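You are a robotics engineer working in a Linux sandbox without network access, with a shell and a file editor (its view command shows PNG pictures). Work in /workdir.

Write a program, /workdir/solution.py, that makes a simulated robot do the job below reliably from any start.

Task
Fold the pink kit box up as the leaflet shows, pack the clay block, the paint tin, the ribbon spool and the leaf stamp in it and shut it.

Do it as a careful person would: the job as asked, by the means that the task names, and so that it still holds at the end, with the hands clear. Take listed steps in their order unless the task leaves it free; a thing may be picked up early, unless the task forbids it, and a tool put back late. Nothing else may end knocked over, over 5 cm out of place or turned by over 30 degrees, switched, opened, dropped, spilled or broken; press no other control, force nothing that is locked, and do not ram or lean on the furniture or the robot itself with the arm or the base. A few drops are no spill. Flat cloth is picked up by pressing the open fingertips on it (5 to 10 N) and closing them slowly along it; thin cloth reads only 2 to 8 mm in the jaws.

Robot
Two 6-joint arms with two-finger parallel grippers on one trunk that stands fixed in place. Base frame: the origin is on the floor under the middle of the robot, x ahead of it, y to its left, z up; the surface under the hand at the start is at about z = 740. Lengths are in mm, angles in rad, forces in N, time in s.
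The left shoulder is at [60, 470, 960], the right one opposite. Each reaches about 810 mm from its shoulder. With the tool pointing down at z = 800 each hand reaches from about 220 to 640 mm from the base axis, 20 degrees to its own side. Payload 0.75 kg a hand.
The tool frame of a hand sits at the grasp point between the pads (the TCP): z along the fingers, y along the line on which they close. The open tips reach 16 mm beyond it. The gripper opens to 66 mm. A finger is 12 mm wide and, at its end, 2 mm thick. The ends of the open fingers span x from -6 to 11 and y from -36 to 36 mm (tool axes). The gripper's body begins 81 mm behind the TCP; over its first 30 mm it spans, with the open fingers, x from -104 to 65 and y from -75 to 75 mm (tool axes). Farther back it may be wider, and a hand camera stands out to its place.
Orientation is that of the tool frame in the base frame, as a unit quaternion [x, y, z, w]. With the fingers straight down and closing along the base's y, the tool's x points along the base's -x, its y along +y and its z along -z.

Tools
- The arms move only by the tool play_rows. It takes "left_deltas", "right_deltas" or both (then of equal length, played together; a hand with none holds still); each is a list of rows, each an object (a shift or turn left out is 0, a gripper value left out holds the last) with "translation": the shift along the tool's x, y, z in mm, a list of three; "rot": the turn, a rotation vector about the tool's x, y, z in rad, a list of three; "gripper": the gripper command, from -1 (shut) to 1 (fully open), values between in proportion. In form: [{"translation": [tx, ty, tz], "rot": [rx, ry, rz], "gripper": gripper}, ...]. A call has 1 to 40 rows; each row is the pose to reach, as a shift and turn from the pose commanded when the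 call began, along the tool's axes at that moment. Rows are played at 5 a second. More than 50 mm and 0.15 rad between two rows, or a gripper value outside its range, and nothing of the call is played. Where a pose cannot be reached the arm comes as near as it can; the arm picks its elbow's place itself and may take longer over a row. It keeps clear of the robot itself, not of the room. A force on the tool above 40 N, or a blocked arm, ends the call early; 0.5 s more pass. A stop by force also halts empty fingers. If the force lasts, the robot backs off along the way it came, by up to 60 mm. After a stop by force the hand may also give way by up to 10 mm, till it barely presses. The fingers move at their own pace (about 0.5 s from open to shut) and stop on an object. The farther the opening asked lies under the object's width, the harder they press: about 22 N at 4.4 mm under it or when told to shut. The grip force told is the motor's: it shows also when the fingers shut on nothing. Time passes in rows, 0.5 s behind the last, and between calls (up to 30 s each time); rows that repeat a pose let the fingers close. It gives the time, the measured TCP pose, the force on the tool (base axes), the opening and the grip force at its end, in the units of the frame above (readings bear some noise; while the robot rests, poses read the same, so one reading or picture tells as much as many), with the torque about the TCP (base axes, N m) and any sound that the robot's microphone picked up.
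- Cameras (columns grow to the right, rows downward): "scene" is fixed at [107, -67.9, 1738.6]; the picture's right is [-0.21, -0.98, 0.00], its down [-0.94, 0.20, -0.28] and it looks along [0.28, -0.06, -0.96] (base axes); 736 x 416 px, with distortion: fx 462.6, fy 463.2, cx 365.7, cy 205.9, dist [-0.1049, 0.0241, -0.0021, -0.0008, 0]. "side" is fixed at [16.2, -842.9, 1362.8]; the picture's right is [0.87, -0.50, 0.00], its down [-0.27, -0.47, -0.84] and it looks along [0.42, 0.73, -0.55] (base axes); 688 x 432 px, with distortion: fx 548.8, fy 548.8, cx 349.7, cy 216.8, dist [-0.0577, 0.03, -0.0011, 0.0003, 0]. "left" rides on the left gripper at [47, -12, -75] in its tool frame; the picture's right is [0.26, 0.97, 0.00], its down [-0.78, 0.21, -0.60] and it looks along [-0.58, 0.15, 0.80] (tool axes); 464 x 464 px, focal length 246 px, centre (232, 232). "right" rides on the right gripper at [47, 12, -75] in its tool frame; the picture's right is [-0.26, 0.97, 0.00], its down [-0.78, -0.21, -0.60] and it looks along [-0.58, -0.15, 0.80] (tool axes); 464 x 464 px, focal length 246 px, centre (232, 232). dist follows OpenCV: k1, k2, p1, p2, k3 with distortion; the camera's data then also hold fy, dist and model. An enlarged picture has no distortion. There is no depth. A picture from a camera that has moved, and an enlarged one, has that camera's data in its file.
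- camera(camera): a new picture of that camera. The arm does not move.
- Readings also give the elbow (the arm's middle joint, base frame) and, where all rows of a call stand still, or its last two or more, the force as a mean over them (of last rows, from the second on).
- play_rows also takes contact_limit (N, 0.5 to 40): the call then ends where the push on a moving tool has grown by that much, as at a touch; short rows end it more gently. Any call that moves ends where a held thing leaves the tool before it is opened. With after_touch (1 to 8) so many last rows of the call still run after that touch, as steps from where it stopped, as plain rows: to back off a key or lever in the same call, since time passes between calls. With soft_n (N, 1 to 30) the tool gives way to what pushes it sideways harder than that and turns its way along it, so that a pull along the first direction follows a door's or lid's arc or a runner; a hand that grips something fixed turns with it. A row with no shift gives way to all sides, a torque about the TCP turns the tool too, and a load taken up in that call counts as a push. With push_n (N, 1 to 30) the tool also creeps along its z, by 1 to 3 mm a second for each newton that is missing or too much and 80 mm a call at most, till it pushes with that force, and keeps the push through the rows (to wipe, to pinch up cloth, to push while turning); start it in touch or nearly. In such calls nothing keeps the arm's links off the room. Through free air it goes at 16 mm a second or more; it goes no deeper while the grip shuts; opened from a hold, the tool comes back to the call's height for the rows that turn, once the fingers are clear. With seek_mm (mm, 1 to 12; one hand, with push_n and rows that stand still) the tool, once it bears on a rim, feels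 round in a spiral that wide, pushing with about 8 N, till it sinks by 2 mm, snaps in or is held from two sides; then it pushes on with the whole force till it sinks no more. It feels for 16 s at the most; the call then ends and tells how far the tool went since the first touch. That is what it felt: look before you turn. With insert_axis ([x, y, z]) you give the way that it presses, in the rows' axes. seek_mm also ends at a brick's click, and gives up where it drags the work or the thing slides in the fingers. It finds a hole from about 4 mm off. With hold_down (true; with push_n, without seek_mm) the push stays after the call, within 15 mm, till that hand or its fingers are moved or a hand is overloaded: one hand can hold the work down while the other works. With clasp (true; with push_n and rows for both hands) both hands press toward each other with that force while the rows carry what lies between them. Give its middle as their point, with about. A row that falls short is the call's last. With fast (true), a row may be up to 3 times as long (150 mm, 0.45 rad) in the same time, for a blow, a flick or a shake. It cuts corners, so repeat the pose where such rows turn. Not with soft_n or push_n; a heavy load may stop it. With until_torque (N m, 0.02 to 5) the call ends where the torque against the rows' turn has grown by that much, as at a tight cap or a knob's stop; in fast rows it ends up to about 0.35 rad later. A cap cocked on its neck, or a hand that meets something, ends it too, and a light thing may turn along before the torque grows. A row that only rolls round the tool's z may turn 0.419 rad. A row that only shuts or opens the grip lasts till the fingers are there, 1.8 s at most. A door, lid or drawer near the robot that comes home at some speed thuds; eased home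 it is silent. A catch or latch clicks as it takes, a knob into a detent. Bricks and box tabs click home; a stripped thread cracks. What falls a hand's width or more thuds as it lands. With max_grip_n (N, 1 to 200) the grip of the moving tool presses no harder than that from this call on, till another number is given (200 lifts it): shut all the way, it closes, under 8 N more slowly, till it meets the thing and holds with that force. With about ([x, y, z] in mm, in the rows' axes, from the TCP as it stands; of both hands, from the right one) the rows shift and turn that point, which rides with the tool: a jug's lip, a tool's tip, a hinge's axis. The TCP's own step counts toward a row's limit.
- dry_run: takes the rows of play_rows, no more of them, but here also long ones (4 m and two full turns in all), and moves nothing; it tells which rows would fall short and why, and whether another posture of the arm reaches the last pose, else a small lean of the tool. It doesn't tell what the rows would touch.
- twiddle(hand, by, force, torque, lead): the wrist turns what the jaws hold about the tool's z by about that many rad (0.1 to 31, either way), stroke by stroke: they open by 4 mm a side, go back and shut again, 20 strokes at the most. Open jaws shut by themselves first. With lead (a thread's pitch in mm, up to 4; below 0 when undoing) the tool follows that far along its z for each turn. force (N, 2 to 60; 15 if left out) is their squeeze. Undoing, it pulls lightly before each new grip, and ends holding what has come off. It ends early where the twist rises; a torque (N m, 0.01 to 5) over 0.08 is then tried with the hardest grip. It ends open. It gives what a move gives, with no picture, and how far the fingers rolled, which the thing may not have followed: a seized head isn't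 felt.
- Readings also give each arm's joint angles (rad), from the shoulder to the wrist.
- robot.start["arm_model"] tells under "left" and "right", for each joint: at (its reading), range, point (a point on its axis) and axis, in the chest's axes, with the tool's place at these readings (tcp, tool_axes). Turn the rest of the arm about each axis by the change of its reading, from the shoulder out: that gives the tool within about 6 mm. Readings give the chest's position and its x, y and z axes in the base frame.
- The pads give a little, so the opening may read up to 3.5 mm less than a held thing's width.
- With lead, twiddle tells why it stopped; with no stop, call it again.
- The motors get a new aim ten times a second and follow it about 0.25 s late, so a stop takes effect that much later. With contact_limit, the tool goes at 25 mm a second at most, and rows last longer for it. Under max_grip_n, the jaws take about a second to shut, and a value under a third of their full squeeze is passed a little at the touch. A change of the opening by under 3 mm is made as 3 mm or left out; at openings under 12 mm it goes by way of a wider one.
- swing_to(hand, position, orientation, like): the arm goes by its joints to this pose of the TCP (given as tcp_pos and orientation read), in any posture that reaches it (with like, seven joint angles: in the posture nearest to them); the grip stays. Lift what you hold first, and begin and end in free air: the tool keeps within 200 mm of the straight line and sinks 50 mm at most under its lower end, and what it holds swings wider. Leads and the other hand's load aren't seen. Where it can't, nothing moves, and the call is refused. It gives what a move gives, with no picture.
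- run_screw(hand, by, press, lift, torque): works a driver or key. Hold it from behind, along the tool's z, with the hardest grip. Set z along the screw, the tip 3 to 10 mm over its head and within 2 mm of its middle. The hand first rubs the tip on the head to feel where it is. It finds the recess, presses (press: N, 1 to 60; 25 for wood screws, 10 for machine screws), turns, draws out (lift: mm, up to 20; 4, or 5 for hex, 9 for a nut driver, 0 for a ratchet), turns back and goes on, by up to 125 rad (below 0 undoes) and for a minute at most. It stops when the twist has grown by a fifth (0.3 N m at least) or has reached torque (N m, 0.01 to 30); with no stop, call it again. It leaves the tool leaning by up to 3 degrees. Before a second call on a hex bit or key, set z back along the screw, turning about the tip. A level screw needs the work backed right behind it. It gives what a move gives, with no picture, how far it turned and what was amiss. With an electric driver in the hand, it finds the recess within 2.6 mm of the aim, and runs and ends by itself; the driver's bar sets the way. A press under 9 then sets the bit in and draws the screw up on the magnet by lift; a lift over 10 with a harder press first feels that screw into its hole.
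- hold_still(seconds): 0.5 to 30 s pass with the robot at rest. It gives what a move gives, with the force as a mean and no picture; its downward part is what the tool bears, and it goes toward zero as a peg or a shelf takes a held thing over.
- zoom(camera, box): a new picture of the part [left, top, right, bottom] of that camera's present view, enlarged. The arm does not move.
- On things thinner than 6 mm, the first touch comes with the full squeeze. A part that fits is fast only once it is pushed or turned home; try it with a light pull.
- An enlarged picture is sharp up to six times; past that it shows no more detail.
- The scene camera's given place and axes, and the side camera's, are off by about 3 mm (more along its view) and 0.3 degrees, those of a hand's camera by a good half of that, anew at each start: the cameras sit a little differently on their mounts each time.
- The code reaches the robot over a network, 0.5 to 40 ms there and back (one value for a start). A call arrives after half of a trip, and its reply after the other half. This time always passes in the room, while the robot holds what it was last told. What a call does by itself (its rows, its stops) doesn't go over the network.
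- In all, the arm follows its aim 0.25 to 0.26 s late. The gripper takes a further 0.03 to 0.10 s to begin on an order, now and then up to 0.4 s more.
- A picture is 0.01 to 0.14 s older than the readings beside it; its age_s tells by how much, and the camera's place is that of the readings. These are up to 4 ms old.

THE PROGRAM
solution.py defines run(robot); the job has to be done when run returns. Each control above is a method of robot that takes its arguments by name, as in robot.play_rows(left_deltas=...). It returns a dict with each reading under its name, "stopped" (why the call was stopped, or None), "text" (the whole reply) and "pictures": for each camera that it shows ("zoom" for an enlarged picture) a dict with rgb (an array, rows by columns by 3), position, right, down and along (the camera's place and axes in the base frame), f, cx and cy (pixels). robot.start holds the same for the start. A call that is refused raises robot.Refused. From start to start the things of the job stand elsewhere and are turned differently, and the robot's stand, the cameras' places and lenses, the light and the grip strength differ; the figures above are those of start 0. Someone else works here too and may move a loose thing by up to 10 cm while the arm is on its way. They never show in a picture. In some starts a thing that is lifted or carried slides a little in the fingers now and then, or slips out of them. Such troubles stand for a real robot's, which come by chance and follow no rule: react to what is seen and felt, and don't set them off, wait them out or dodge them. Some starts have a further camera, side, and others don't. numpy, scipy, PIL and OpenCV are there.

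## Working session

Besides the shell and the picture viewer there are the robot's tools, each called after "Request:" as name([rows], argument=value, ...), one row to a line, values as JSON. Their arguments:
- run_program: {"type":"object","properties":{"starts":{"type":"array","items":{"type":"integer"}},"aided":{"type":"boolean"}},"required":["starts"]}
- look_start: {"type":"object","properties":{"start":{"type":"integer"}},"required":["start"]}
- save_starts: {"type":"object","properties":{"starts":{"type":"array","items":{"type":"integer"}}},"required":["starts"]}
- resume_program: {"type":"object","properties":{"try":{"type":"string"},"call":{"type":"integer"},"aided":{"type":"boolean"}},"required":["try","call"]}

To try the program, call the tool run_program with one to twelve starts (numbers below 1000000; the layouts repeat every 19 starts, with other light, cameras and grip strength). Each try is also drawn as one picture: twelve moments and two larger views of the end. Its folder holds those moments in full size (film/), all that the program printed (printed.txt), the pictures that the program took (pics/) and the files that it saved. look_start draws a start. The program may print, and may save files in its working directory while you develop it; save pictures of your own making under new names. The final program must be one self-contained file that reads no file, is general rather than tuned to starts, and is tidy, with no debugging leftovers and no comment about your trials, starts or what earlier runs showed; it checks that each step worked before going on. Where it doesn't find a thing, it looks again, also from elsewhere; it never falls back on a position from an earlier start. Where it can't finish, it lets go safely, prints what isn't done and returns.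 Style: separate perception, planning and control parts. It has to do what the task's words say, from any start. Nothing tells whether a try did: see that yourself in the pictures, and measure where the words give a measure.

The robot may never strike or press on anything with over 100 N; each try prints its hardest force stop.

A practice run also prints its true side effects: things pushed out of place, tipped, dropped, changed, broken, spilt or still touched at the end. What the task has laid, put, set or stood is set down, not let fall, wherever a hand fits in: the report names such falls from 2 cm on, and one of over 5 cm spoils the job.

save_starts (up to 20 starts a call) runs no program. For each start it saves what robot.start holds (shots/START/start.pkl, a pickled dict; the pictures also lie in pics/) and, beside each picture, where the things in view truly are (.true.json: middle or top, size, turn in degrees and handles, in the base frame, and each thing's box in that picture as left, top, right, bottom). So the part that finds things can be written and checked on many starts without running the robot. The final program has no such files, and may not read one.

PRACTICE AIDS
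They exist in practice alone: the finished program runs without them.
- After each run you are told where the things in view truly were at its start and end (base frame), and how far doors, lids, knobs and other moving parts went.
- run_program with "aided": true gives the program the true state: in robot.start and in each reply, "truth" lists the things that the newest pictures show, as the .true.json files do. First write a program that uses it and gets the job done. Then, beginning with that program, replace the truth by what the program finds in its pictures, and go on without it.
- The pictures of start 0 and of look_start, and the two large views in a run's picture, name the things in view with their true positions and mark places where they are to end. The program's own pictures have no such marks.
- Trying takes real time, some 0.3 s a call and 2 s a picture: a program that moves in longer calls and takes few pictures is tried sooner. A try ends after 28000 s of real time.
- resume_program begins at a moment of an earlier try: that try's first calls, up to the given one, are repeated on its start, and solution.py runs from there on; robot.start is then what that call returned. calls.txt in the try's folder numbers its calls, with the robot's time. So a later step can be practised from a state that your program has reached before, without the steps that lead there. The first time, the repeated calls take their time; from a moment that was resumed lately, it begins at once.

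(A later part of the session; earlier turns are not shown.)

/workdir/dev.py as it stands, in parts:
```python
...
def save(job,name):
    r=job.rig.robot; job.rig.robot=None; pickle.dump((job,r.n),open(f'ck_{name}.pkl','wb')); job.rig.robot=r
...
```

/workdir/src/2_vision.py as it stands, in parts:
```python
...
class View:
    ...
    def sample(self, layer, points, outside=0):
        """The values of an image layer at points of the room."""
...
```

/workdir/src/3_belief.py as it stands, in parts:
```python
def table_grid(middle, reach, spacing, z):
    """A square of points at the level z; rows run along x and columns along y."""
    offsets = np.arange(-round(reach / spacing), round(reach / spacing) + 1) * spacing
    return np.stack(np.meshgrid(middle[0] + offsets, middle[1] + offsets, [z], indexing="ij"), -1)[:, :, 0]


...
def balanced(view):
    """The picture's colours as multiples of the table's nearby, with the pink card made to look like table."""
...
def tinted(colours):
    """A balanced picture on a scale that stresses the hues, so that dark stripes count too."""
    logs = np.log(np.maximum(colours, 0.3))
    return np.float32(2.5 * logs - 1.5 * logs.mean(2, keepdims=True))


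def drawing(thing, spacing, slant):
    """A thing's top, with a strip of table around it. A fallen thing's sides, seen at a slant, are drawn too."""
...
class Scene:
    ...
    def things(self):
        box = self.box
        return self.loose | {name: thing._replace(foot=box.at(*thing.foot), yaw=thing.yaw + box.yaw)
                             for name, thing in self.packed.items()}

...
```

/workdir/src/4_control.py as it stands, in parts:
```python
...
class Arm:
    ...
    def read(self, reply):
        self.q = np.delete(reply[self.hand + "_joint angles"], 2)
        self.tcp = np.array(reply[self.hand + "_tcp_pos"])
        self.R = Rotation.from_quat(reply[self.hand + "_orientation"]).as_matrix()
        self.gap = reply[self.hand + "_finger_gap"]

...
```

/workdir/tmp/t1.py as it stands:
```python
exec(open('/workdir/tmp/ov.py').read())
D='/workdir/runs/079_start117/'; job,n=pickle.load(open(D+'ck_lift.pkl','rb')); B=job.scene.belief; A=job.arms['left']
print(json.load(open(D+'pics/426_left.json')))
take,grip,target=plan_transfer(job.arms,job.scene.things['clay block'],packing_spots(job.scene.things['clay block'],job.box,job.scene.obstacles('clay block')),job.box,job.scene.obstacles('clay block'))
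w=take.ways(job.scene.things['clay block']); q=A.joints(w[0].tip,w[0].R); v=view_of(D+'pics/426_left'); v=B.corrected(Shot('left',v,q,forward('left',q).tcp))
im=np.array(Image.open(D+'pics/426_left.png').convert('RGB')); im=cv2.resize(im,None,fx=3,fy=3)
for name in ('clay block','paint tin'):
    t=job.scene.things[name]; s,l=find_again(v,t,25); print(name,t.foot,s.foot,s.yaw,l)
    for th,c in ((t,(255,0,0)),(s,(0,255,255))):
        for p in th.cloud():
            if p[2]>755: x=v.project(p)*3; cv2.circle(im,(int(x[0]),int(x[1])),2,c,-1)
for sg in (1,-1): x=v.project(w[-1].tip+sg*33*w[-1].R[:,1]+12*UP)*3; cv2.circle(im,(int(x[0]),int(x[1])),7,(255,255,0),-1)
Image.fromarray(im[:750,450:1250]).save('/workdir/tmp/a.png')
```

```bash
cd /workdir && cat src/1_geometry.py
```

```text
"""Fold the pink kit box, pack the four things in it and shut it.

Parts: geometry (arms, hands, box), perception, control, planning, the job.
Lengths are in mm and forces in N; hinge angles and leans are in degrees.
"""
import contextlib
import copy
import itertools
from collections import namedtuple
from functools import partial

import cv2
import numpy as np
from scipy import ndimage
from scipy.spatial import cKDTree
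from scipy.spatial.distance import cdist
from scipy.spatial.transform import Rotation

# ======================================================================== geometry

UP = np.array([0.0, 0.0, 1.0])
NO_FORCE, NOTHING = np.zeros(3), np.zeros((0, 3))
TABLE_Z = 740.0
ALONG, ACROSS = np.array([[1.0, 1.0, 0.0], [1.0, -1.0, 0.0]]) / np.sqrt(2)  # the table's own axes
WALL = 628.0   # how far along the table the wall stands
CHEST = 170.0  # how far the robot's chest plate stands out over the table
LEAFLET_LEAN = np.radians(25)
HANDS = ("left", "right")
OTHER = {"left": "right", "right": "left"}


class Trouble(Exception):
    """A step did not work."""


class NoRoom(Trouble):
    """No plan for a step is within reach and clear of things."""


class Slipped(Trouble):
    """What was between the fingers has left them."""


def unit(v):
    v = np.asarray(v, float)
    return v / np.linalg.norm(v)


def spin(rotvec):
    return cv2.Rodrigues(np.asarray(rotvec, float))[0]


def turn(axis, degrees):
    return spin(np.asarray(axis, float) * np.radians(degrees))


def rotvec(R):
    return Rotation.from_matrix(R).as_rotvec()


def heading(degrees):
    return np.array([np.cos(np.radians(degrees)), np.sin(np.radians(degrees)), 0.0])


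def steps(first, last, most):
    """Evenly spaced values after `first` up to `last`, at most `most` apart."""
    return np.linspace(first, last, max(1, int(np.ceil(abs(last - first) / most))) + 1)[1:]


def on_table(along, across, height=0.0):
    return along * ALONG + across * ACROSS + (TABLE_Z + height) * UP


# ---- arms: shoulder swivel, shoulder, elbow and a three-axis wrist

SHOULDER = {"left": np.array([60.0, 470.0, 960.0]), "right": np.array([60.0, -470.0, 960.0])}
MIRROR = {"left": -1.0, "right": 1.0}
UPPER_ARM = np.array([59.55, 0.0, 300.0])
FOREARM, WRIST_TO_TCP = 300.0, 200.0
TOOL_IN_FLANGE = np.array([[0.0, 0.0, 1.0], [0.0, 1.0, 0.0], [-1.0, 0.0, 0.0]])
JOINT_LOW = np.array([-3.0, -1.75, 0.45, -2.6, 0.2, -2.95])
JOINT_HIGH = np.array([3.0, 1.17, 3.0, 2.6, 2.1, 2.95])
TIP = np.array([3.0, 0.0, 16.0])  # midway between the fingertips, in tool axes
OPEN = 66.0

Posture = namedtuple("Posture", "tcp R jacobian elbow wrist")


def forward(hand, q):
    m, shoulder = MIRROR[hand], SHOULDER[hand]
    R1 = spin([0, 0, m * q[0]])
    R2 = R1 @ spin([0, q[1], 0])
    R3 = R2 @ spin([0, q[2] - np.pi / 2, 0])
    R4 = R3 @ spin([m * q[3], 0, 0])
    R5 = R4 @ spin([0, q[4], 0])
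    R = R5 @ spin([m * q[5], 0, 0]) @ TOOL_IN_FLANGE
    elbow = shoulder + R2 @ UPPER_ARM
    wrist = elbow + FOREARM * R3[:, 0]
    tcp = wrist + WRIST_TO_TCP * R[:, 2]
    axes = np.array([m * UP, R1[:, 1], R1[:, 1], m * R3[:, 0], R4[:, 1], m * R5[:, 0]])
    arms = tcp - np.array([shoulder, shoulder, elbow, wrist, wrist, wrist])
    return Posture(tcp, R, np.vstack([np.cross(axes, arms).T, axes.T]), elbow, wrist)


def inverse(hand, tcp, R):
    """The elbow-up joint angles for a pose of the tool, or None beyond reach."""
    m, upper = MIRROR[hand], np.linalg.norm(UPPER_ARM)
    bend = np.arctan2(UPPER_ARM[0], UPPER_ARM[2])
    d = tcp - WRIST_TO_TCP * R[:, 2] - SHOULDER[hand]
    span, swivel = np.linalg.norm(d), np.arctan2(d[1], d[0])
    if not 50 < span < upper + FOREARM:
        return None
    q2 = (np.arctan2(np.hypot(d[0], d[1]), d[2]) - bend
          - np.arccos((upper ** 2 + span ** 2 - FOREARM ** 2) / (2 * upper * span)))
    q3 = np.pi + bend - np.arccos((upper ** 2 + FOREARM ** 2 - span ** 2) / (2 * upper * FOREARM))
    M = (spin([0, 0, swivel]) @ spin([0, q2 + q3 - np.pi / 2, 0])).T @ R @ TOOL_IN_FLANGE.T
    return np.array([m * swivel, q2, q3, m * np.arctan2(M[1, 0], -M[2, 0]),
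                     np.arccos(np.clip(M[0, 0], -1, 1)), m * np.arctan2(M[0, 1], M[0, 2])])


def comfortable(q):
    return q is not None and bool(np.all(q > JOINT_LOW) and np.all(q < JOINT_HIGH))


def tool_axes(closing, pitch=0.0, lean=0.0, flip=1):
    """A hand whose fingers close along the level direction `closing`.

    Pitch makes the fingers point that way, lean tips them about the closing line,
    and flip chooses the side of the hand camera.
    """
    side = np.cross(closing, UP)
    y = turn(side, pitch) @ closing
    z = turn(y, lean) @ turn(side, pitch) @ -UP
    return np.column_stack([np.cross(flip * y, z), flip * y, z])


# ---- the hand and forearm as spheres (x, y, z, radius), for keeping clear of things

FINGER_BALLS = np.array([[3, 1.5, 12, 4], [3, 4, 0, 7], [2, 8, -18, 12], [13, 14, -42, 14],
                         [-13, 14, -42, 14], [14, 14, -62, 14], [-14, 14, -62, 14]], float)
BODY_BALLS = np.array([[0, -54, -90, 25], [0, -20, -92, 28], [0, 20, -92, 28], [0, 54, -90, 25],
                       [47, 0, -84, 22], [-45, 0, -112, 24], [-82, 0, -115, 30],
                       [0, 0, -125, 40], [0, 0, -165, 38], [0, 0, -200, 42]], float)
FINGER_HULL = np.array([(x, y, z) for xs, ys, z in (((-5, 11), (-2, 4), 18), ((-28, 28), (-2, 27), -47), ((-28, 28), (-2, 27), -62))
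                        for x in xs for y in ys], float)


def balls(hand, q, gap):
    """Centres and radii of the spheres; the fingers' come first."""
    posture = forward(hand, q)
    finger = FINGER_BALLS + [0, gap / 2, 0, 0]
    local = np.vstack([finger, finger * [1, -1, 1, 1], BODY_BALLS])
    forearm = np.linspace(posture.wrist, posture.elbow, 7)[1:]
    return (np.vstack([posture.tcp + local[:, :3] @ posture.R.T, forearm]),
            np.r_[local[:, 3], np.full(len(forearm), 38.0)])


# ---- the box. In its own axes u runs to the front wall and v to the left of that.

CARD = 2.8
SIGN = {"+": 1, "-": -1}  # marks the panels on the left and on the right
Panel = namedtuple("Panel", "parent hinge outward outline")


def box_panels():
    def across(half):
        return half + [(u, -v) for u, v in half[::-1]]

    def panel(parent, hinge, outward, outline):
        return Panel(parent, np.array([*hinge, CARD / 2]), np.array([*outward, 0.0]), np.array(outline, float))

    panels = {
        "base": panel(None, (0, 0), (1, 0), across([(91.5, 86.5), (-91.5, 86.5)])),
        "front": panel("base", (91.5, 0), (1, 0), across([(140, 88), (98, 88), (91.5, 86.5)])),
        "top": panel("front", (140, 0), (1, 0), across([(147, 84.5), (140, 84.5)])),
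        "inner": panel("top", (147, 0), (1, 0), across([(193, 29.5), (196, 31.5), (196, 62), (193, 64),
                                                        (193, 81), (147, 84)])),
        "back": panel("base", (-91.5, 0), (-1, 0), across([(-91.5, 86.5), (-140, 86.5)])),
        "lid": panel("back", (-140, 0), (-1, 0), across([(-140, 83), (-312.5, 83)])),
        "flap": panel("lid", (-312.5, 0), (-1, 0), across([(-312.5, 80), (-352.5, 68)])),
    }
    pairs = [
        ("side", "base", (0, 86.5), (0, 1), [(-88.5, 86.5), (88.5, 86.5), (88.5, 134.5), (-88.5, 134.5)]),
        ("front ear", "side", (88.5, 110), (1, 0),
         [(88.5, 90), (148.5, 90), (148.5, 123), (128, 133), (88.5, 133)]),
        ("back ear", "side", (-88.5, 110), (-1, 0),
         [(-88.5, 90), (-88.5, 133), (-123.5, 133), (-143.5, 123), (-143.5, 90)]),
        ("wing", "lid", (-226, 82.5), (0, 1), [(-146, 82.5), (-147, 91), (-152, 99), (-162, 108), (-176, 117),
                                               (-190, 123.5), (-290, 124), (-306, 82.5)]),
    ]
    for (name, parent, hinge, outward, outline), (mark, sign) in itertools.product(pairs, SIGN.items()):
        panels[name + mark] = panel(parent + mark if parent == "side" else parent, np.multiply(hinge, (1, sign)),
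                                    np.multiply(outward, (1, sign)), np.multiply(outline, (1, sign)))
    return panels


PANELS = box_panels()


class Box:
    """Where the box lies and how far each crease is bent."""

    def __init__(self, x, y, yaw, angles=None):
        self.x, self.y, self.yaw = x, y, yaw
        self.angles = {name: 0.0 for name in PANELS} | (angles or {})
        self.R = turn(UP, yaw)
        self.origin = np.array([x, y, TABLE_Z])
        self.u, self.v = self.R[:, 0], self.R[:, 1]

    def bent(self, angles):
        return Box(self.x, self.y, self.yaw, self.angles | angles)

    def moved(self, x, y, yaw):
        return Box(x, y, yaw, self.angles)

    def at(self, u, v, z=0.0):
        return self.origin + self.R @ [u, v, z]

    def local(self, points):
        return (points - self.origin) @ self.R

    def frames(self):
        """For each panel (R, t), which take a point of the flat blank to the room."""
        frames = {}
        for name, panel in PANELS.items():
            R, t = frames.get(panel.parent, (self.R, self.origin))
            bend = turn([panel.outward[1], -panel.outward[0], 0], self.angles[name])
            frames[name] = (R @ bend, t + R @ (panel.hinge - bend @ panel.hinge))
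        return frames

    def outlines(self):
        return {name: np.c_[PANELS[name].outline, np.full(len(PANELS[name].outline), CARD / 2)] @ R.T + t
                for name, (R, t) in self.frames().items()}

    def crease(self, name):
        """The middle of a panel's hinge, the way out of it when flat, and the way that it folds."""
        panel = PANELS[name]
        R, t = self.frames()[panel.parent]
        return R @ panel.hinge + t, R @ panel.outward, R[:, 2]

    def floor(self, point):
        """The level on which a thing lies here: the card or the table."""
        cloud = self.cloud()
        flat = cloud[cloud[:, 2] < TABLE_Z + CARD]
        return TABLE_Z + CARD * (cdist([point[:2]], flat[:, :2]).min() < 8)

    def room_left(self, thing):
        """How far a thing stays inside the part of the tray that the lid's wings and flap leave free."""
        u, v, _ = self.local(thing.cloud()).T
        return min(u.min() + 87, 73 - u.max(), 80 - np.abs(v).max())

    def cloud(self):
        return np.vstack([SURFACES[name] @ R.T + t for name, (R, t) in self.frames().items()])


def gaps_to(points, spots):
    """How far each spot is from the nearest of the points, seen from above."""
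    return cKDTree(np.vstack([points, [[0, 0, 0]]])[:, :2]).query(np.array(spots)[..., :2])[0]


def box_on_table(along, across, yaw, folds=None):
    return Box(*on_table(along, across)[:2], yaw, folds)


def twist_to(box, goal):
    return (goal.yaw - box.yaw + 180) % 360 - 180


def between(box, goal, part):
    return box.moved(*(box.origin + part * (goal.origin - box.origin))[:2], box.yaw + part * twist_to(box, goal))


def surface_samples(outline, spacing=9.0):
    low, high = outline.min(0), outline.max(0)
    grid = itertools.product(*(np.r_[a, steps(a, b, spacing)] for a, b in zip(low, high)))
    polygon = outline.astype(np.float32)
    return np.array([(u, v, CARD / 2) for u, v in grid if cv2.pointPolygonTest(polygon, (u, v), True) > -4])


SURFACES = {name: surface_samples(panel.outline) for name, panel in PANELS.items()}

# ---- the things to pack: size, the grip that each takes, and its top as patches of colour.
# A patch is (shape, length, width, sideways offset, colour as a multiple of the table's).

WHITE, BLUE, YELLOW = (2.3, 2.0, 2.3), (0.72, 0.8, 1.4), (2.4, 1.7, 0.3)
Kind = namedtuple("Kind", "size round grip patches")
KINDS = {
    "clay block": Kind((75, 50, 18), False, 6, [("box", 75, 50, 0, WHITE), ("box", 75, 9, 20.5, BLUE)]),
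    "paint tin": Kind((46, 46, 19), True, 12, [("oval", 46, 46, 0, BLUE), ("oval", 35, 35, 0, WHITE)]),
    "ribbon spool": Kind((52, 52, 18), True, 8, [("oval", 52, 52, 0, WHITE), ("oval", 48, 48, 0, YELLOW)]),
    "leaf stamp": Kind((50, 34, 19), False, 12, [("box", 50, 34, 0, (2.0, 1.55, 1.3)),
                                                 ("oval", 37, 20, 0, (0.9, 1.2, 0.85))]),
}


def ways_to_lie(kind):
    """A thing the right way up, and then as it may lie after a fall, when it is known by its outline alone."""
    length, width, height = kind.size
    return [kind] + [kind._replace(size=size, patches=[("oval" if kind.round else "box", *size[:2], 0, WHITE)])
                     for size in ((length, width, height), (length, height, width)) if size[2] < 40]


class Thing(namedtuple("Thing", "name foot yaw fallen", defaults=(0, 0))):
    """One of the things to pack; foot is the middle of its underside, and `fallen` picks one of its ways to lie."""

    @property
    def kind(self):
        return ways_to_lie(KINDS[self.name])[self.fallen]

    @property
    def radius(self):
        length, width, _ = self.kind.size
        return (length if self.kind.round else np.hypot(length, width)) / 2

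    def cloud(self):
        length, width, height = self.kind.size
        angles = np.linspace(0, 2 * np.pi, 32, endpoint=False)
        rim = np.c_[np.cos(angles), np.sin(angles)]
        if not self.kind.round:
            rim /= np.abs(rim).max(1, keepdims=True)
        local = np.vstack([np.c_[rim * scale * [length / 2, width / 2], np.full(len(rim), z)]
                           for scale, z in ((1, 3), (1, height / 2), (1, height), (0.5, height))])
        return self.foot + local @ turn(UP, self.yaw).T
```

```bash
cd /workdir && cat src/6_job.py
```

```text
# ========================================================================= the job

ATTEMPTS = 4
MOST_LAG, LID_LAG = 6, 9  # how far a hand may stay above its way while nothing is stuck: as a rule, and on the lid
ROLLED_WALL = 14  # the opening reads no more than this on the rolled front wall
GAP_SLACK = 6  # how far the opening may read from the width of a thing that is held
ROLLED = TRAY | {"top": 79, "inner": 100}
UNROLLED = [WALLS_UP | {"front": 49, "top": 50, "inner": 52}, WALLS_UP | {"front": 44, "top": 20, "inner": 8}]

# act() does a step once. outcomes are the folds that it may leave, the wanted ones first, and
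# done() tells whether it is finished. The folds in `settles` are then known without looking.
Step = namedtuple("Step", "task act outcomes done attempts settles", defaults=(ATTEMPTS, {}))


class Job:
    def __init__(self, robot):
        self.scene = Scene()
        self.rig = Rig(robot, self.scene.belief)
        self.arms = self.rig.arms
        self.pressed = False  # whether the shut lid has been held down till its creases set

    @property
    def box(self):
        return self.scene.box

    def steps(self):
        """The leaflet's steps, with the packing before the last."""
        def fold(task, place, work, name, angles, least, **more):
            return Step(task, partial(self.fold, place, work), [{name: angle} for angle in angles],
                        lambda: self.box.angles[name] > least, **more)

        def ear(task, place, work, name, *angles):
            return fold(task, place, work, name, angles, angles[0] - 32, settles={name: angles[0]})

        return [
            fold("raising the right-hand wall", SIDES_PLACE, side_work("-"), "side-", (78, 8, 40), 60),
            fold("raising the left-hand wall", SIDES_PLACE, side_work("+"), "side+", (78, 8, 40), 60),
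            ear("folding the right-hand front ear", SIDES_PLACE, front_ear_work("-"), "front ear-", 68),
            ear("folding the left-hand front ear", SIDES_PLACE, front_ear_work("+"), "front ear+", 68),
            fold("raising the front wall", FRONT_PLACE, front_work(), "front", (44, 8), 30),
            Step("rolling the front wall over", self.lock_front, [ROLLED] + UNROLLED, self.tray_locked, 4, TRAY),
            ear("folding the right-hand back ear", FRONT_PLACE, back_ear_work("-"), "back ear-", 92, 30),
            ear("folding the left-hand back ear", BACK_PLACE, back_ear_work("+"), "back ear+", 92, 30),
            Step("raising the back wall", partial(self.fold, BACK_PLACE, back_wall_work()),
                 [{"back": BACK_REST, "lid": 0}, {"back": 10, "lid": 0}], lambda: self.lid_slope() > 15, 6),
            Step("laying the lid back", partial(self.fold, BACK_PLACE, flatten_work()),
                 [{"back": 0, "lid": 0}], lambda: self.lid_slope() < 5, settles={"back": 0, "lid": 0}),
            fold("folding the left-hand wing", BACK_PLACE, wing_work("+"), "wing+", (88, 8, 50), 83),
            fold("folding the right-hand wing", BACK_PLACE, wing_work("-"), "wing-", (88, 8, 50), 83),
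            fold("folding the flap", BACK_PLACE, flap_work(), "flap", (76, 8, 45), 68),
            Step("lifting the lid", partial(self.fold, PACK_PLACE, lift_work()),
                 [{"back": LIFTED_REST, "lid": -2}], lambda: self.lid_slope() > 8),
            Step("packing the things", self.pack_next, [], lambda: not self.unpacked(), 14),
            Step("shutting the lid", self.shut_lid,
                 [{"back": back, "lid": lid} for back, lid in ((88, 92), (85, 68), (80, 45), (45, 30), (BACK_REST, 0))],
                 lambda: self.lid_slope() > 166),
            Step("pressing the lid down", self.press_lid, [{"back": 88, "lid": 92}],
                 lambda: self.pressed and self.lid_slope() > 175),
        ]

    def begin(self):
        for hand in HANDS:
            self.rig.regain_track(hand)
        self.survey()
        self.calibrate()

    def carry_out(self, step):
        """Do a step, look whether it worked, and do it again if not."""
        for _ in range(step.attempts):
            if step.done():
                break
            unchanged = [{name: self.box.angles[name] for name in folds} for folds in step.outcomes[:1]]
            guesses = step.outcomes + unchanged
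            try:
                step.act()
            except Trouble as trouble:
                print(f"{step.task}: {trouble}")
                guesses = unchanged + step.outcomes
                self.let_go()
            self.review(guesses)
        if not step.done():
            raise Trouble(f"{step.task} did not work")
        self.scene.belief.know(step.settles)

    # ---- looking

    def survey(self, guesses=()):
        """With the hands out of the way, look at the whole table."""
        self.go_home(*HANDS)
        for _ in range(3):
            self.scene.belief.loosen("box", [3, 3, 1.5])
            if self.scene.take_in(self.rig.shoot("scene"), [{}, *guesses]):
                return
        raise Trouble("the box is not to be seen")

    def review(self, guesses):
        """See which of the guesses about the folds is right: first from close by, then from above."""
        near = [hand for hand in HANDS if not self.at_home(hand)]
        if near:
            self.scene.belief.loosen("box", [4, 4, 2])
            for name in self.standing_free():
                self.scene.belief.loosen(name, 5)
            self.scene.belief.choose([self.rig.shoot(hand) for hand in near], guesses or [{}])
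        self.survey(guesses)

    def standing_free(self):
        """The creases that are bent and held by nothing else, so that handling the box may change them."""
        locked = list(TRAY) if self.tray_locked() else []
        return [name for name, angle in self.box.angles.items() if angle > 25 and name not in locked and "ear" not in name]

    def sight(self, hand):
        """A hand takes a close look at the box, which has to lie where it was seen."""
        shot, belief = self.rig.shoot(hand), self.scene.belief
        fit = belief.observe(shot)
        if not (fit.good or fit.close) and misfit(belief.corrected(shot), self.box) > 3 * CLEARLY:
            raise Trouble(f"the {hand} hand does not see the box where it lay")

    def look_from(self, strokes):
        """The corrected shot from the best of these vantages, or None if none is free."""
        for plan in feasible(self.arms, strokes, None, self.room())[:1]:
            self.approach(plan.stroke)
            shot = self.rig.shoot(plan.stroke.hand)
            self.scene.belief.observe(shot)
            return self.scene.belief.corrected(shot)
        return None

    def calibrate(self):
        """Each hand looks at the blank from several sides, which shows the faults of its readings."""
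        for hand in HANDS:
            points = [self.box.at(*spot) for spot in ((130, 0), (60, 60), (60, -60), (0, -90))]
            for facing in (-100, -35, 35, 100):
                self.look_from(vantages(hand, points, facing))
            self.survey()

    def search(self, names):
        """The hands look over the table, part by part, till these things are found."""
        for hand, along, across in (("right", 280, 480), ("left", 480, 240), ("right", 100, 500),
                                    ("left", 450, 390), ("left", 300, 260), ("right", 0, 420)):
            if all(name in self.scene.things for name in names):
                return
            point = on_table(along, across)
            view = self.look_from([stroke for facing in range(-135, 136, 45) for stroke in vantages(hand, [point], facing)])
            if view:
                self.scene.note_things(view, point, 130)
            self.survey()
        if any(name not in self.scene.things for name in names):
            raise Trouble("the " + " or the ".join(names) + " is not to be found")

    # ---- moving the hands

    def room(self, without=None):
        return Room(np.vstack([self.scene.obstacles(without), standing(self.box.cloud())]))

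    def travel(self, hand, goal, load=None):
        arm, other, room = self.arms[hand], self.arms[OTHER[hand]], self.room(without=load)
        if not arm.tracked:
            self.rig.regain_track(hand)
        target = arm.spheres([Row(arm.joints(goal.tip, goal.R), goal.gap, NO_FORCE)])
        rows = apart(target, other.spheres([other.aim])) > 0 and route(arm, goal, room, other, bool(load))
        if not rows and goal is not HOME[hand]:
            self.go_home(other.hand)
            rows = route(arm, goal, room, other, bool(load))
        if not rows:
            raise NoRoom(f"the {hand} hand finds no free way")
        self.rig.play({hand: rows})

    def at_home(self, hand):
        return np.linalg.norm(self.arms[hand].goal.tip - HOME[hand].tip) < 25

    def go_home(self, *hands):
        """If one hand is in the other's way, it goes first."""
        for hand in hands[:-1]:
            with contextlib.suppress(NoRoom):
                self.go_home(hand)
        for hand in reversed(hands):
            if not self.at_home(hand):
                self.travel(hand, HOME[hand])

    def approach(self, *strokes):
        """Bring each hand to the start of its stroke."""
        goals = {stroke.hand: stroke.ways(self.box)[0] for stroke in strokes}
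        for _ in range(2):
            for hand, goal in goals.items():
                now = self.arms[hand].goal
                if np.linalg.norm(now.tip - goal.tip) > 1 or np.abs(now.R - goal.R).max() > 0.02:
                    self.travel(hand, goal)

    def press_down(self, paths):
        """Hands come down on the flat card, which shows how high they truly are."""
        self.rig.move(paths)
        for hand, (*_, down) in paths.items():
            arm = self.arms[hand]
            if abs(arm.tip[2] - down.tip[2]) < MOST_LAG + 2:
                self.scene.belief.touch(hand, arm.q, arm.tip[2] - down.tip[2])

    def let_go(self):
        """Both hands open a little and rise, the one that holds the work down last."""
        for arm in sorted(self.arms.values(), key=lambda arm: -arm.aim.push[2]):
            if not self.at_home(arm.hand):
                with contextlib.suppress(Trouble):
                    self.rig.lift_off(arm.hand, gap=np.clip(arm.gap + 12, 28, OPEN))

    # ---- moving the things

    def transfer(self, name, targets):
        """Take a thing and set it down on one of the targets, or on the way to one."""
        take, grip, target = plan_transfer(self.arms, self.scene.things[name], targets, self.box, self.scene.obstacles(name))
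        thing, box = self.pick_up(name, take, grip), self.box
        try:
            self.travel(take.hand, putting_ways(target, grip)[0], load=name)
            if target.foot[2] > TABLE_Z:
                self.sight(take.hand)
                target = target._replace(foot=self.box.at(*box.local(target.foot)))
        except Slipped:
            raise
        except Trouble as trouble:
            print(f"putting the {name} back: {trouble}")
            target = thing
            self.travel(take.hand, putting_ways(target, grip)[0], load=name)
        self.rig.move({take.hand: putting_ways(target, grip)})
        self.rig.move({take.hand: leaving_ways(target, grip)}, max_grip_n=200)
        self.scene.note(target)

    def pick_up(self, name, take, grip):
        """Gives the thing as it lay."""
        hand, arm, thing = take.hand, self.arms[take.hand], self.scene.things[name]
        self.travel(hand, take.ways(thing)[0])
        seen, likeness = find_again(self.scene.belief.corrected(self.rig.shoot(hand)), thing, 25)
        twist = 0 if thing.kind.round else (seen.yaw - thing.yaw + 90) % 180 - 90
        if likeness < 0.5 or abs(twist) > 12 or np.linalg.norm(seen.foot - thing.foot) > 18:
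            raise Trouble(f"the {name} is not where it was seen")
        thing = seen._replace(yaw=thing.yaw + twist)
        self.scene.note(thing)
        *_, down = ways = take.ways(thing)
        self.rig.stroke(hand, ways)
        if arm.tip[2] - down.tip[2] > MOST_LAG:
            raise Trouble(f"the fingers do not go down round the {name}")
        self.rig.play({hand: [arm.aim._replace(gap=0)] * 4}, max_grip_n=thing.kind.grip)
        self.check_grip(hand, thing, grip)
        self.rig.move({hand: [down._replace(tip=down.tip + 30 * UP, gap=0, step=15)]})
        self.check_grip(hand, thing, grip)
        return thing

    def check_grip(self, hand, thing, grip):
        if abs(self.arms[hand].gap - grip_width(thing, grip)) > GAP_SLACK:
            raise Trouble(f"the {thing.name} is not in the grip")

    def unpacked(self):
        return [name for name in KINDS if name not in self.scene.packed]

    def pack_next(self):
        name = self.unpacked()[0]
        self.search([name])
        goal = around(PACK_PLACE.box(self.scene.edge), self.box)[0]
        if not lies_at(self.box, goal, 20, 8):
            self.bring(PACK_PLACE, goal)
        self.transfer(name, packing_spots(self.scene.things[name], self.box, self.scene.obstacles(name)))

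    def clear_the_way(self, place, goal):
        """Set aside the things that lie where the box is going to be moved or folded, as far as a hand can."""
        self.search(list(KINDS))
        left_alone = []
        for _ in range(12):
            swept = swept_by(self.box, goal, place, self.scene.edge)
            things = [thing for name, thing in self.scene.loose.items()
                      if name not in left_alone and in_the_way(thing, self.box, swept)]
            if not things:
                return
            thing = min(things, key=lambda thing: thing.foot @ ACROSS)
            try:
                self.transfer(thing.name, parking_spots(thing, swept, self.scene.obstacles(thing.name)))
            except Trouble as trouble:
                print(f"setting the {thing.name} aside: {trouble}")
                if isinstance(trouble, NoRoom):
                    left_alone.append(thing.name)
                self.let_go()
            self.survey()
        raise Trouble("the things would not be got out of the way")

    # ---- moving the box

    def bring(self, place, goal):
        for _ in range(4):
            self.clear_the_way(place, goal)
            if self.tray_locked():
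                self.tow(goal)
            else:
                self.slide(goal)
            self.survey()
            if lies_at(self.box, goal, 10, 4):
                return
        raise Trouble("the box would not be moved into place")

    def slide(self, goal):
        """Both hands press on the flat card and slide it."""
        strokes = plan_slide(self.arms, self.box, goal, self.room())
        self.approach(*strokes)
        self.sight("left")
        paths = {stroke.hand: stroke.ways(self.box) for stroke in strokes}
        self.press_down({hand: ways[:3] for hand, ways in paths.items()})
        self.scene.belief.expect(goal, 20)
        self.rig.move(dragged({hand: ways[2:] for hand, ways in paths.items()}))
        self.rig.lift_off(*HANDS)

    def tow(self, goal):
        """One hand takes the tray by its front wall and draws it along."""
        strokes = [towing(stroke, goal) for stroke in variants(wall_grip_ways, (20, 0, 40, -20, 55, -40))]
        stroke = best(feasible(self.arms, strokes, self.box, Room(self.scene.obstacles())))
        self.approach(stroke)
        self.sight(stroke.hand)
        ways = [way._replace(step=min(way.step, 20)) for way in stroke.ways(self.box)]
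        self.scene.belief.expect(goal, 8)
        self.rig.move({stroke.hand: ways})
        self.rig.lift_off(stroke.hand, gap=34)

    # ---- folding

    def get_ready(self, place, work):
        """Bring the box to where there is room for some work, and the hands over it. Gives their strokes."""
        pair, goals = None, around(place.box(self.scene.edge), self.box)
        if lies_at(self.box, goals[0], 22, 8):
            self.clear_the_way(place, self.box)
            with contextlib.suppress(NoRoom):
                pair = pair_up(self.arms, work, self.box, self.scene.obstacles())
        if not pair:
            self.bring(place, plan_place(self.arms, work, goals, self.scene.fixtures()))
            pair = pair_up(self.arms, work, self.box, self.scene.obstacles())
        self.approach(*reversed(pair))
        self.sight(pair[0].hand)
        return pair

    def fold(self, place, work):
        """One hand holds the card down while the other makes its stroke."""
        stroke, hold = self.get_ready(place, work)
        self.press_down({hold.hand: hold.ways(self.box)})
        self.rig.stroke(stroke.hand, stroke.ways(self.box), hold.hand, self.scene.shows)
        self.rig.lift_off(hold.hand)

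    def tray_locked(self):
        return self.rig.clicks > 0

    def lock_front(self):
        """Roll the front wall over the ears; once it is rolled, press its tabs home."""
        if min(self.box.angles[name] for name in ("front", "side+", "side-")) > 78:
            self.seat_tabs()
            return
        roll, prop = self.get_ready(FRONT_PLACE, roll_work())
        self.sight(prop.hand)
        ways, propping = roll.ways(self.box), prop.ways(self.box)
        for prop_part, roll_part in (("down", "raise"), ("in", "catch"), ("out", "roll")):
            self.rig.move({prop.hand: part_of(propping, prop_part)})
            self.rig.stroke(roll.hand, part_of(ways, roll_part), prop.hand)
        for _ in range(3):
            if self.arms[roll.hand].gap > ROLLED_WALL:
                self.rig.stroke(roll.hand, part_of(ways, "squeeze"), prop.hand)
        self.rig.stroke(roll.hand, part_of(ways, "release"), prop.hand)
        self.rig.lift_off(roll.hand, gap=30)
        self.rig.lift_off(prop.hand, gap=54)
        if self.tray_locked():
            self.seat_tabs()

    def seat_tabs(self):
        """Pinch the rolled wall's foot till both tabs have clicked, and press it down from the top."""
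        self.scene.belief.know(ROLLED)
        self.survey()
        for u, alongs in ((87, (30, 0, -30)), (85, (-40, -20, 0)), (89, (40, 20, 0))):
            if self.rig.clicks < 2:
                self.work_alone(variants(pinch_ways, alongs), self.box.cloud())
            self.work_alone(variants(seat_ways, alongs, (0, 12, -12, 24, -24), u=u), self.box.cloud())
            if self.rig.clicks > 1:
                return

    def work_alone(self, strokes, card):
        """One hand makes the best of these strokes."""
        stroke = best(feasible(self.arms, strokes, self.box, Room(self.scene.obstacles(), card)))
        self.approach(stroke)
        self.sight(stroke.hand)
        self.rig.stroke(stroke.hand, stroke.ways(self.box))

    def lid_slope(self):
        return self.box.angles["back"] + self.box.angles["lid"]

    def shut_lid(self):
        """One hand pushes the lid over, while the other holds the tray and guides the flap into it."""
        push, guide = self.get_ready(PACK_PLACE, shut_work())
        self.sight(guide.hand)
        pushing, guiding = push.ways(self.box), guide.ways(self.box)
        self.rig.stroke(guide.hand, part_of(guiding, "down", "out"))
        self.rig.stroke(push.hand, part_of(pushing, "over"))
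        for _ in range(3):
            if self.lid_follows(push.hand, part_of(pushing, "near")):
                self.rig.stroke(guide.hand, part_of(guiding, "scoop"))
                if self.lid_follows(push.hand, part_of(pushing, "in")):
                    self.rig.stroke(guide.hand, part_of(guiding, "away"))
                    self.rig.stroke(push.hand, part_of(pushing, "press"))
                    self.pressed = True
                    return
            self.rig.stroke(push.hand, part_of(pushing, "near")[:1])
            self.rig.stroke(guide.hand, part_of(guiding, "out"))
        self.rig.lift_off(push.hand)
        self.rig.stroke(guide.hand, part_of(guiding, "away"))
        raise Trouble("the lid does not go down")

    def lid_follows(self, hand, ways):
        """Push the lid down way by way, but stop where it is stuck."""
        for way in ways:
            self.rig.stroke(hand, [way])
            if self.arms[hand].tip[2] - way.tip[2] > LID_LAG:
                return False
        return True

    def press_lid(self):
        stroke = best(feasible(self.arms, lid_pushes(pressing_ways), self.box, Room(self.scene.obstacles())))
        self.approach(stroke)
        self.rig.stroke(stroke.hand, stroke.ways(self.box))
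        self.pressed = True


def run(robot):
    job = Job(robot)
    steps_left = job.steps()
    try:
        job.begin()
        while steps_left:
            job.carry_out(steps_left[0])
            del steps_left[0]
        print("The box is folded, packed and shut.")
    except Trouble as trouble:
        print(f"Stopped: {trouble}. Not done: {', '.join(step.task for step in steps_left)}.")
        job.let_go()
        with contextlib.suppress(Trouble):
            job.go_home(*HANDS)
```

```bash
cd /workdir && cat tmp/ov.py tmp/t2.py && time python3 tmp/t1.py
```

```text
import os,json; os.chdir('/tmp')
exec(open('/workdir/dev.py').read())
from PIL import Image
def view_of(path):
    d=json.load(open(path+'.json')); d=dict(d); d['rgb']=np.array(Image.open(path+'.png').convert('RGB')); return View(d)
exec(open('/workdir/tmp/ov.py').read())
def fine(colours,view,thing,yaws,f,reach=14):
    top=thing.foot[2]+18; grid=table_grid(thing.foot,reach+75,1.0,top); tv=f(view.sample(colours,grid,outside=1.0)); out=[]
    for yaw in yaws:
        p=f(drawing(thing._replace(yaw=yaw),1.0,np.zeros(3))); out.append(cv2.minMaxLoc(cv2.matchTemplate(tv,p,cv2.TM_CCOEFF_NORMED))[1])
    return max(out)
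lin=lambda x:x; lg=lambda x:np.log(np.maximum(x,0.3)).astype(np.float32)
def chroma(x):
    l=lg(x); m=l.mean(2,keepdims=True); return (m+2.5*(l-m)).astype(np.float32)
for s in (110,111,112,114,115,116,117,118,119):
    D='/workdir/runs/079_start%d/'%s; job,n=pickle.load(open(D+'ck_lift.pkl','rb')); B=job.scene.belief
    names=[l.split() for l in open(D+'calls.txt')]; pics=sorted(f[:-4] for f in glob.glob(D+'pics/*.png') if not os.path.basename(f).startswith('000'))
    k=sum(1 for l in names if int(l[0])<=n and l[3]=='camera')-1; pic=pics[k]
    v=view_of(pic); v=B.corrected(Shot('scene',v,None,v.origin)); t=job.scene.things['clay block']; c=balanced(v)
    print(s,os.path.basename(pic),st(t.foot),t.yaw%360,*['%.2f/%.2f'%tuple(fine(c,v,t,t.yaw+a+np.arange(-6,7,3),f) for a in (0,180)) for f in (lin,lg,chroma)])
{'position': [524.5, 306.2, 904.3], 'right': [0.9985, 0.0008, -0.0553], 'down': [0.0396, -0.7084, 0.7048], 'along': [-0.0386, -0.7059, -0.7073], 'f': 245.5, 'cx': 232.0, 'cy': 232.0, 'age_s': 0.12}
clay block [522.2 244.8 740. ] [523.2 245.8 740. ] 76 0.73824096
paint tin [582.1 211.9 740. ] [583.1 210.9 740. ] 0 0.92184985
real	0m2.365s
user	0m2.388s
sys	0m0.094s
```

View /workdir/tmp/a.png

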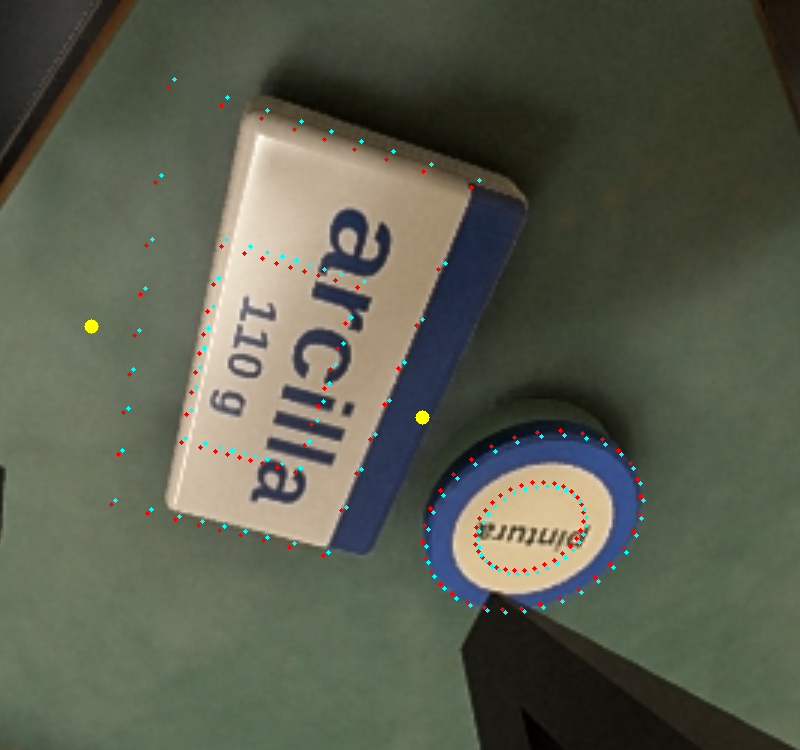

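```bash
cd /workdir && cat > tmp/t3.py <<'E'
exec(open('/workdir/tmp/t1.py').read())
t=job.scene.things['clay block']; colours=balanced(v); top=758
for spacing in (3.0,1.0):
    grid=table_grid(t.foot,100,spacing,top); tv=v.sample(colours,grid,outside=1.0)
    if spacing==1: Image.fromarray(np.uint8(np.clip(tv*90,0,255))).resize((603,603)).save('/workdir/tmp/a.png')
    for yaw in (72,76,84,252,256,264):
        p=drawing(t._replace(yaw=yaw),spacing,np.zeros(3))
        s=cv2.matchTemplate(tv,p,cv2.TM_CCOEFF_NORMED); h=cv2.matchTemplate(tinted(tv),tinted(p),cv2.TM_CCOEFF_NORMED)
        _,m,_,(c,r)=cv2.minMaxLoc(s*(1+h)); print(spacing,yaw,'%.2f %.2f %.2f'%(m,s[r,c],h[r,c]),c,r,'%.2f'%h.max())
print(tv[100,::6].round(2)); print(tv[::6,100].round(2))
E
python3 tmp/t3.py
```

```text
{'position': [524.5, 306.2, 904.3], 'right': [0.9985, 0.0008, -0.0553], 'down': [0.0396, -0.7084, 0.7048], 'along': [-0.0386, -0.7059, -0.7073], 'f': 245.5, 'cx': 232.0, 'cy': 232.0, 'age_s': 0.12}
clay block [522.2 244.8 740. ] [523.2 245.8 740. ] 76 0.73824096
paint tin [582.1 211.9 740. ] [583.1 210.9 740. ] 0 0.92184985
3.0 72 1.09 0.71 0.53 17 17 0.53
3.0 76 1.12 0.72 0.54 17 17 0.54
3.0 84 1.00 0.67 0.50 17 17 0.50
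3.0 252 1.06 0.65 0.64 17 20 0.64
3.0 256 1.08 0.65 0.65 17 20 0.66
3.0 264 0.93 0.59 0.57 17 20 0.57
1.0 72 1.11 0.72 0.54 52 52 0.54
1.0 76 1.15 0.74 0.55 52 52 0.55
1.0 84 1.00 0.67 0.50 51 52 0.50
1.0 252 1.07 0.65 0.65 50 61 0.65
1.0 256 1.11 0.66 0.67 50 61 0.67
1.0 264 0.93 0.59 0.58 50 61 0.58
[[1.  1.  1. ]
 [0.9 1.  1. ]
 [1.  1.  1. ]
 [1.  1.  1. ]
 [1.  1.  1. ]
 [1.  1.  1. ]
 [1.  1.  1. ]
 [1.  1.  1. ]
 [1.  1.  1. ]
 [0.9 0.9 0.9]
 [0.9 0.9 0.9]
 [2.1 1.7 1.9]
 [1.5 1.3 1.6]
 [1.  0.9 1.1]
 [2.  1.6 1.8]
 [2.  1.6 1.8]
 [2.  1.6 1.8]
 [1.8 1.5 1.7]
 [2.  1.7 1.9]
 [2.3 1.9 2.1]
 [2.4 2.  2.2]
 [2.5 2.1 2.3]
 [2.5 2.1 2.3]
 [2.  1.6 1.7]
 [0.8 0.8 0.8]
 [1.1 1.1 1.1]
 [1.  1.  1. ]
 [1.  1.  1. ]
 [1.  1.  1. ]
 [1.  1.  1. ]
 [1.  1.  1. ]
 [1.  1.  1. ]
 [1.  1.  1. ]
 [1.  1.  1. ]]
[[0.8 0.8 0.8]
 [0.8 0.8 0.8]
 [0.8 0.8 0.8]
 [0.8 0.8 0.8]
 [0.8 0.8 0.8]
 [1.1 1.  1. ]
 [1.1 1.  1.1]
 [1.  1.  1. ]
 [1.1 1.  1.1]
 [1.1 1.  1.1]
 [1.1 1.  1.1]
 [1.  1.  1. ]
 [1.  1.  1. ]
 [1.  1.  1. ]
 [0.9 0.9 1. ]
 [2.2 1.8 2.1]
 [1.4 1.2 1.4]
 [2.  1.6 1.8]
 [1.  0.9 1.1]
 [0.7 0.6 0.9]
 [2.7 2.2 2.2]
 [2.4 2.  2.3]
 [0.8 0.8 1.6]
 [1.  0.9 1. ]
 [1.1 1.  1.1]
 [1.  1.  0.9]
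 [0.8 0.8 0.8]
 [0.8 0.8 0.8]
 [1.  1.  1. ]
 [1.  1.1 1.1]
 [1.1 1.1 1.1]
 [1.2 1.1 1.2]
 [1.1 1.1 1.1]
 [1.1 1.1 1.1]]
```

View /workdir/tmp/a.png

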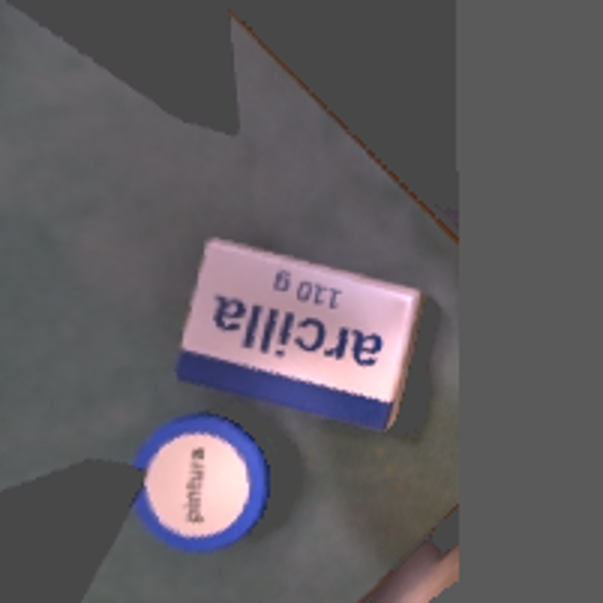

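```bash
cd /workdir && ls shots | tr '\n' ' '; ls runs/079_start117 | head -30; ls runs/079_start117/pics | head -20; cat shots/0/*scene*.true.json 2>/dev/null | head -c 1200; ls shots/0 shots/0/pics
```

```text
0 1 10 11 12 13 14 15 16 17 18 2 3 4 5 6 7 8 9 calls.txt
ch_101.pkl
ch_104.pkl
ch_117.pkl
ch_120.pkl
ch_129.pkl
ch_132.pkl
ch_141.pkl
ch_144.pkl
ch_165.pkl
ch_168.pkl
ch_225.pkl
ch_230.pkl
ch_241.pkl
ch_243.pkl
ch_253.pkl
ch_256.pkl
ch_272.pkl
ch_275.pkl
ch_286.pkl
ch_291.pkl
ch_305.pkl
ch_308.pkl
ch_318.pkl
ch_321.pkl
ch_333.pkl
ch_336.pkl
ch_348.pkl
ch_351.pkl
ch_363.pkl
000_left.json
000_left.png
000_right.json
000_right.png
000_scene.json
000_scene.png
000_side.json
000_side.png
006_scene.json
006_scene.png
009_left.json
009_left.png
011_left.json
011_left.png
014_left.json
014_left.png
016_left.json
016_left.png
019_scene.json
019_scene.png
shots/0:
pics
start.pkl

shots/0/pics:
000_left.json
000_left.png
000_left.true.json
000_right.json
000_right.png
000_right.true.json
000_scene.json
000_scene.png
000_scene.true.json
000_side.json
000_side.png
000_side.true.json
```

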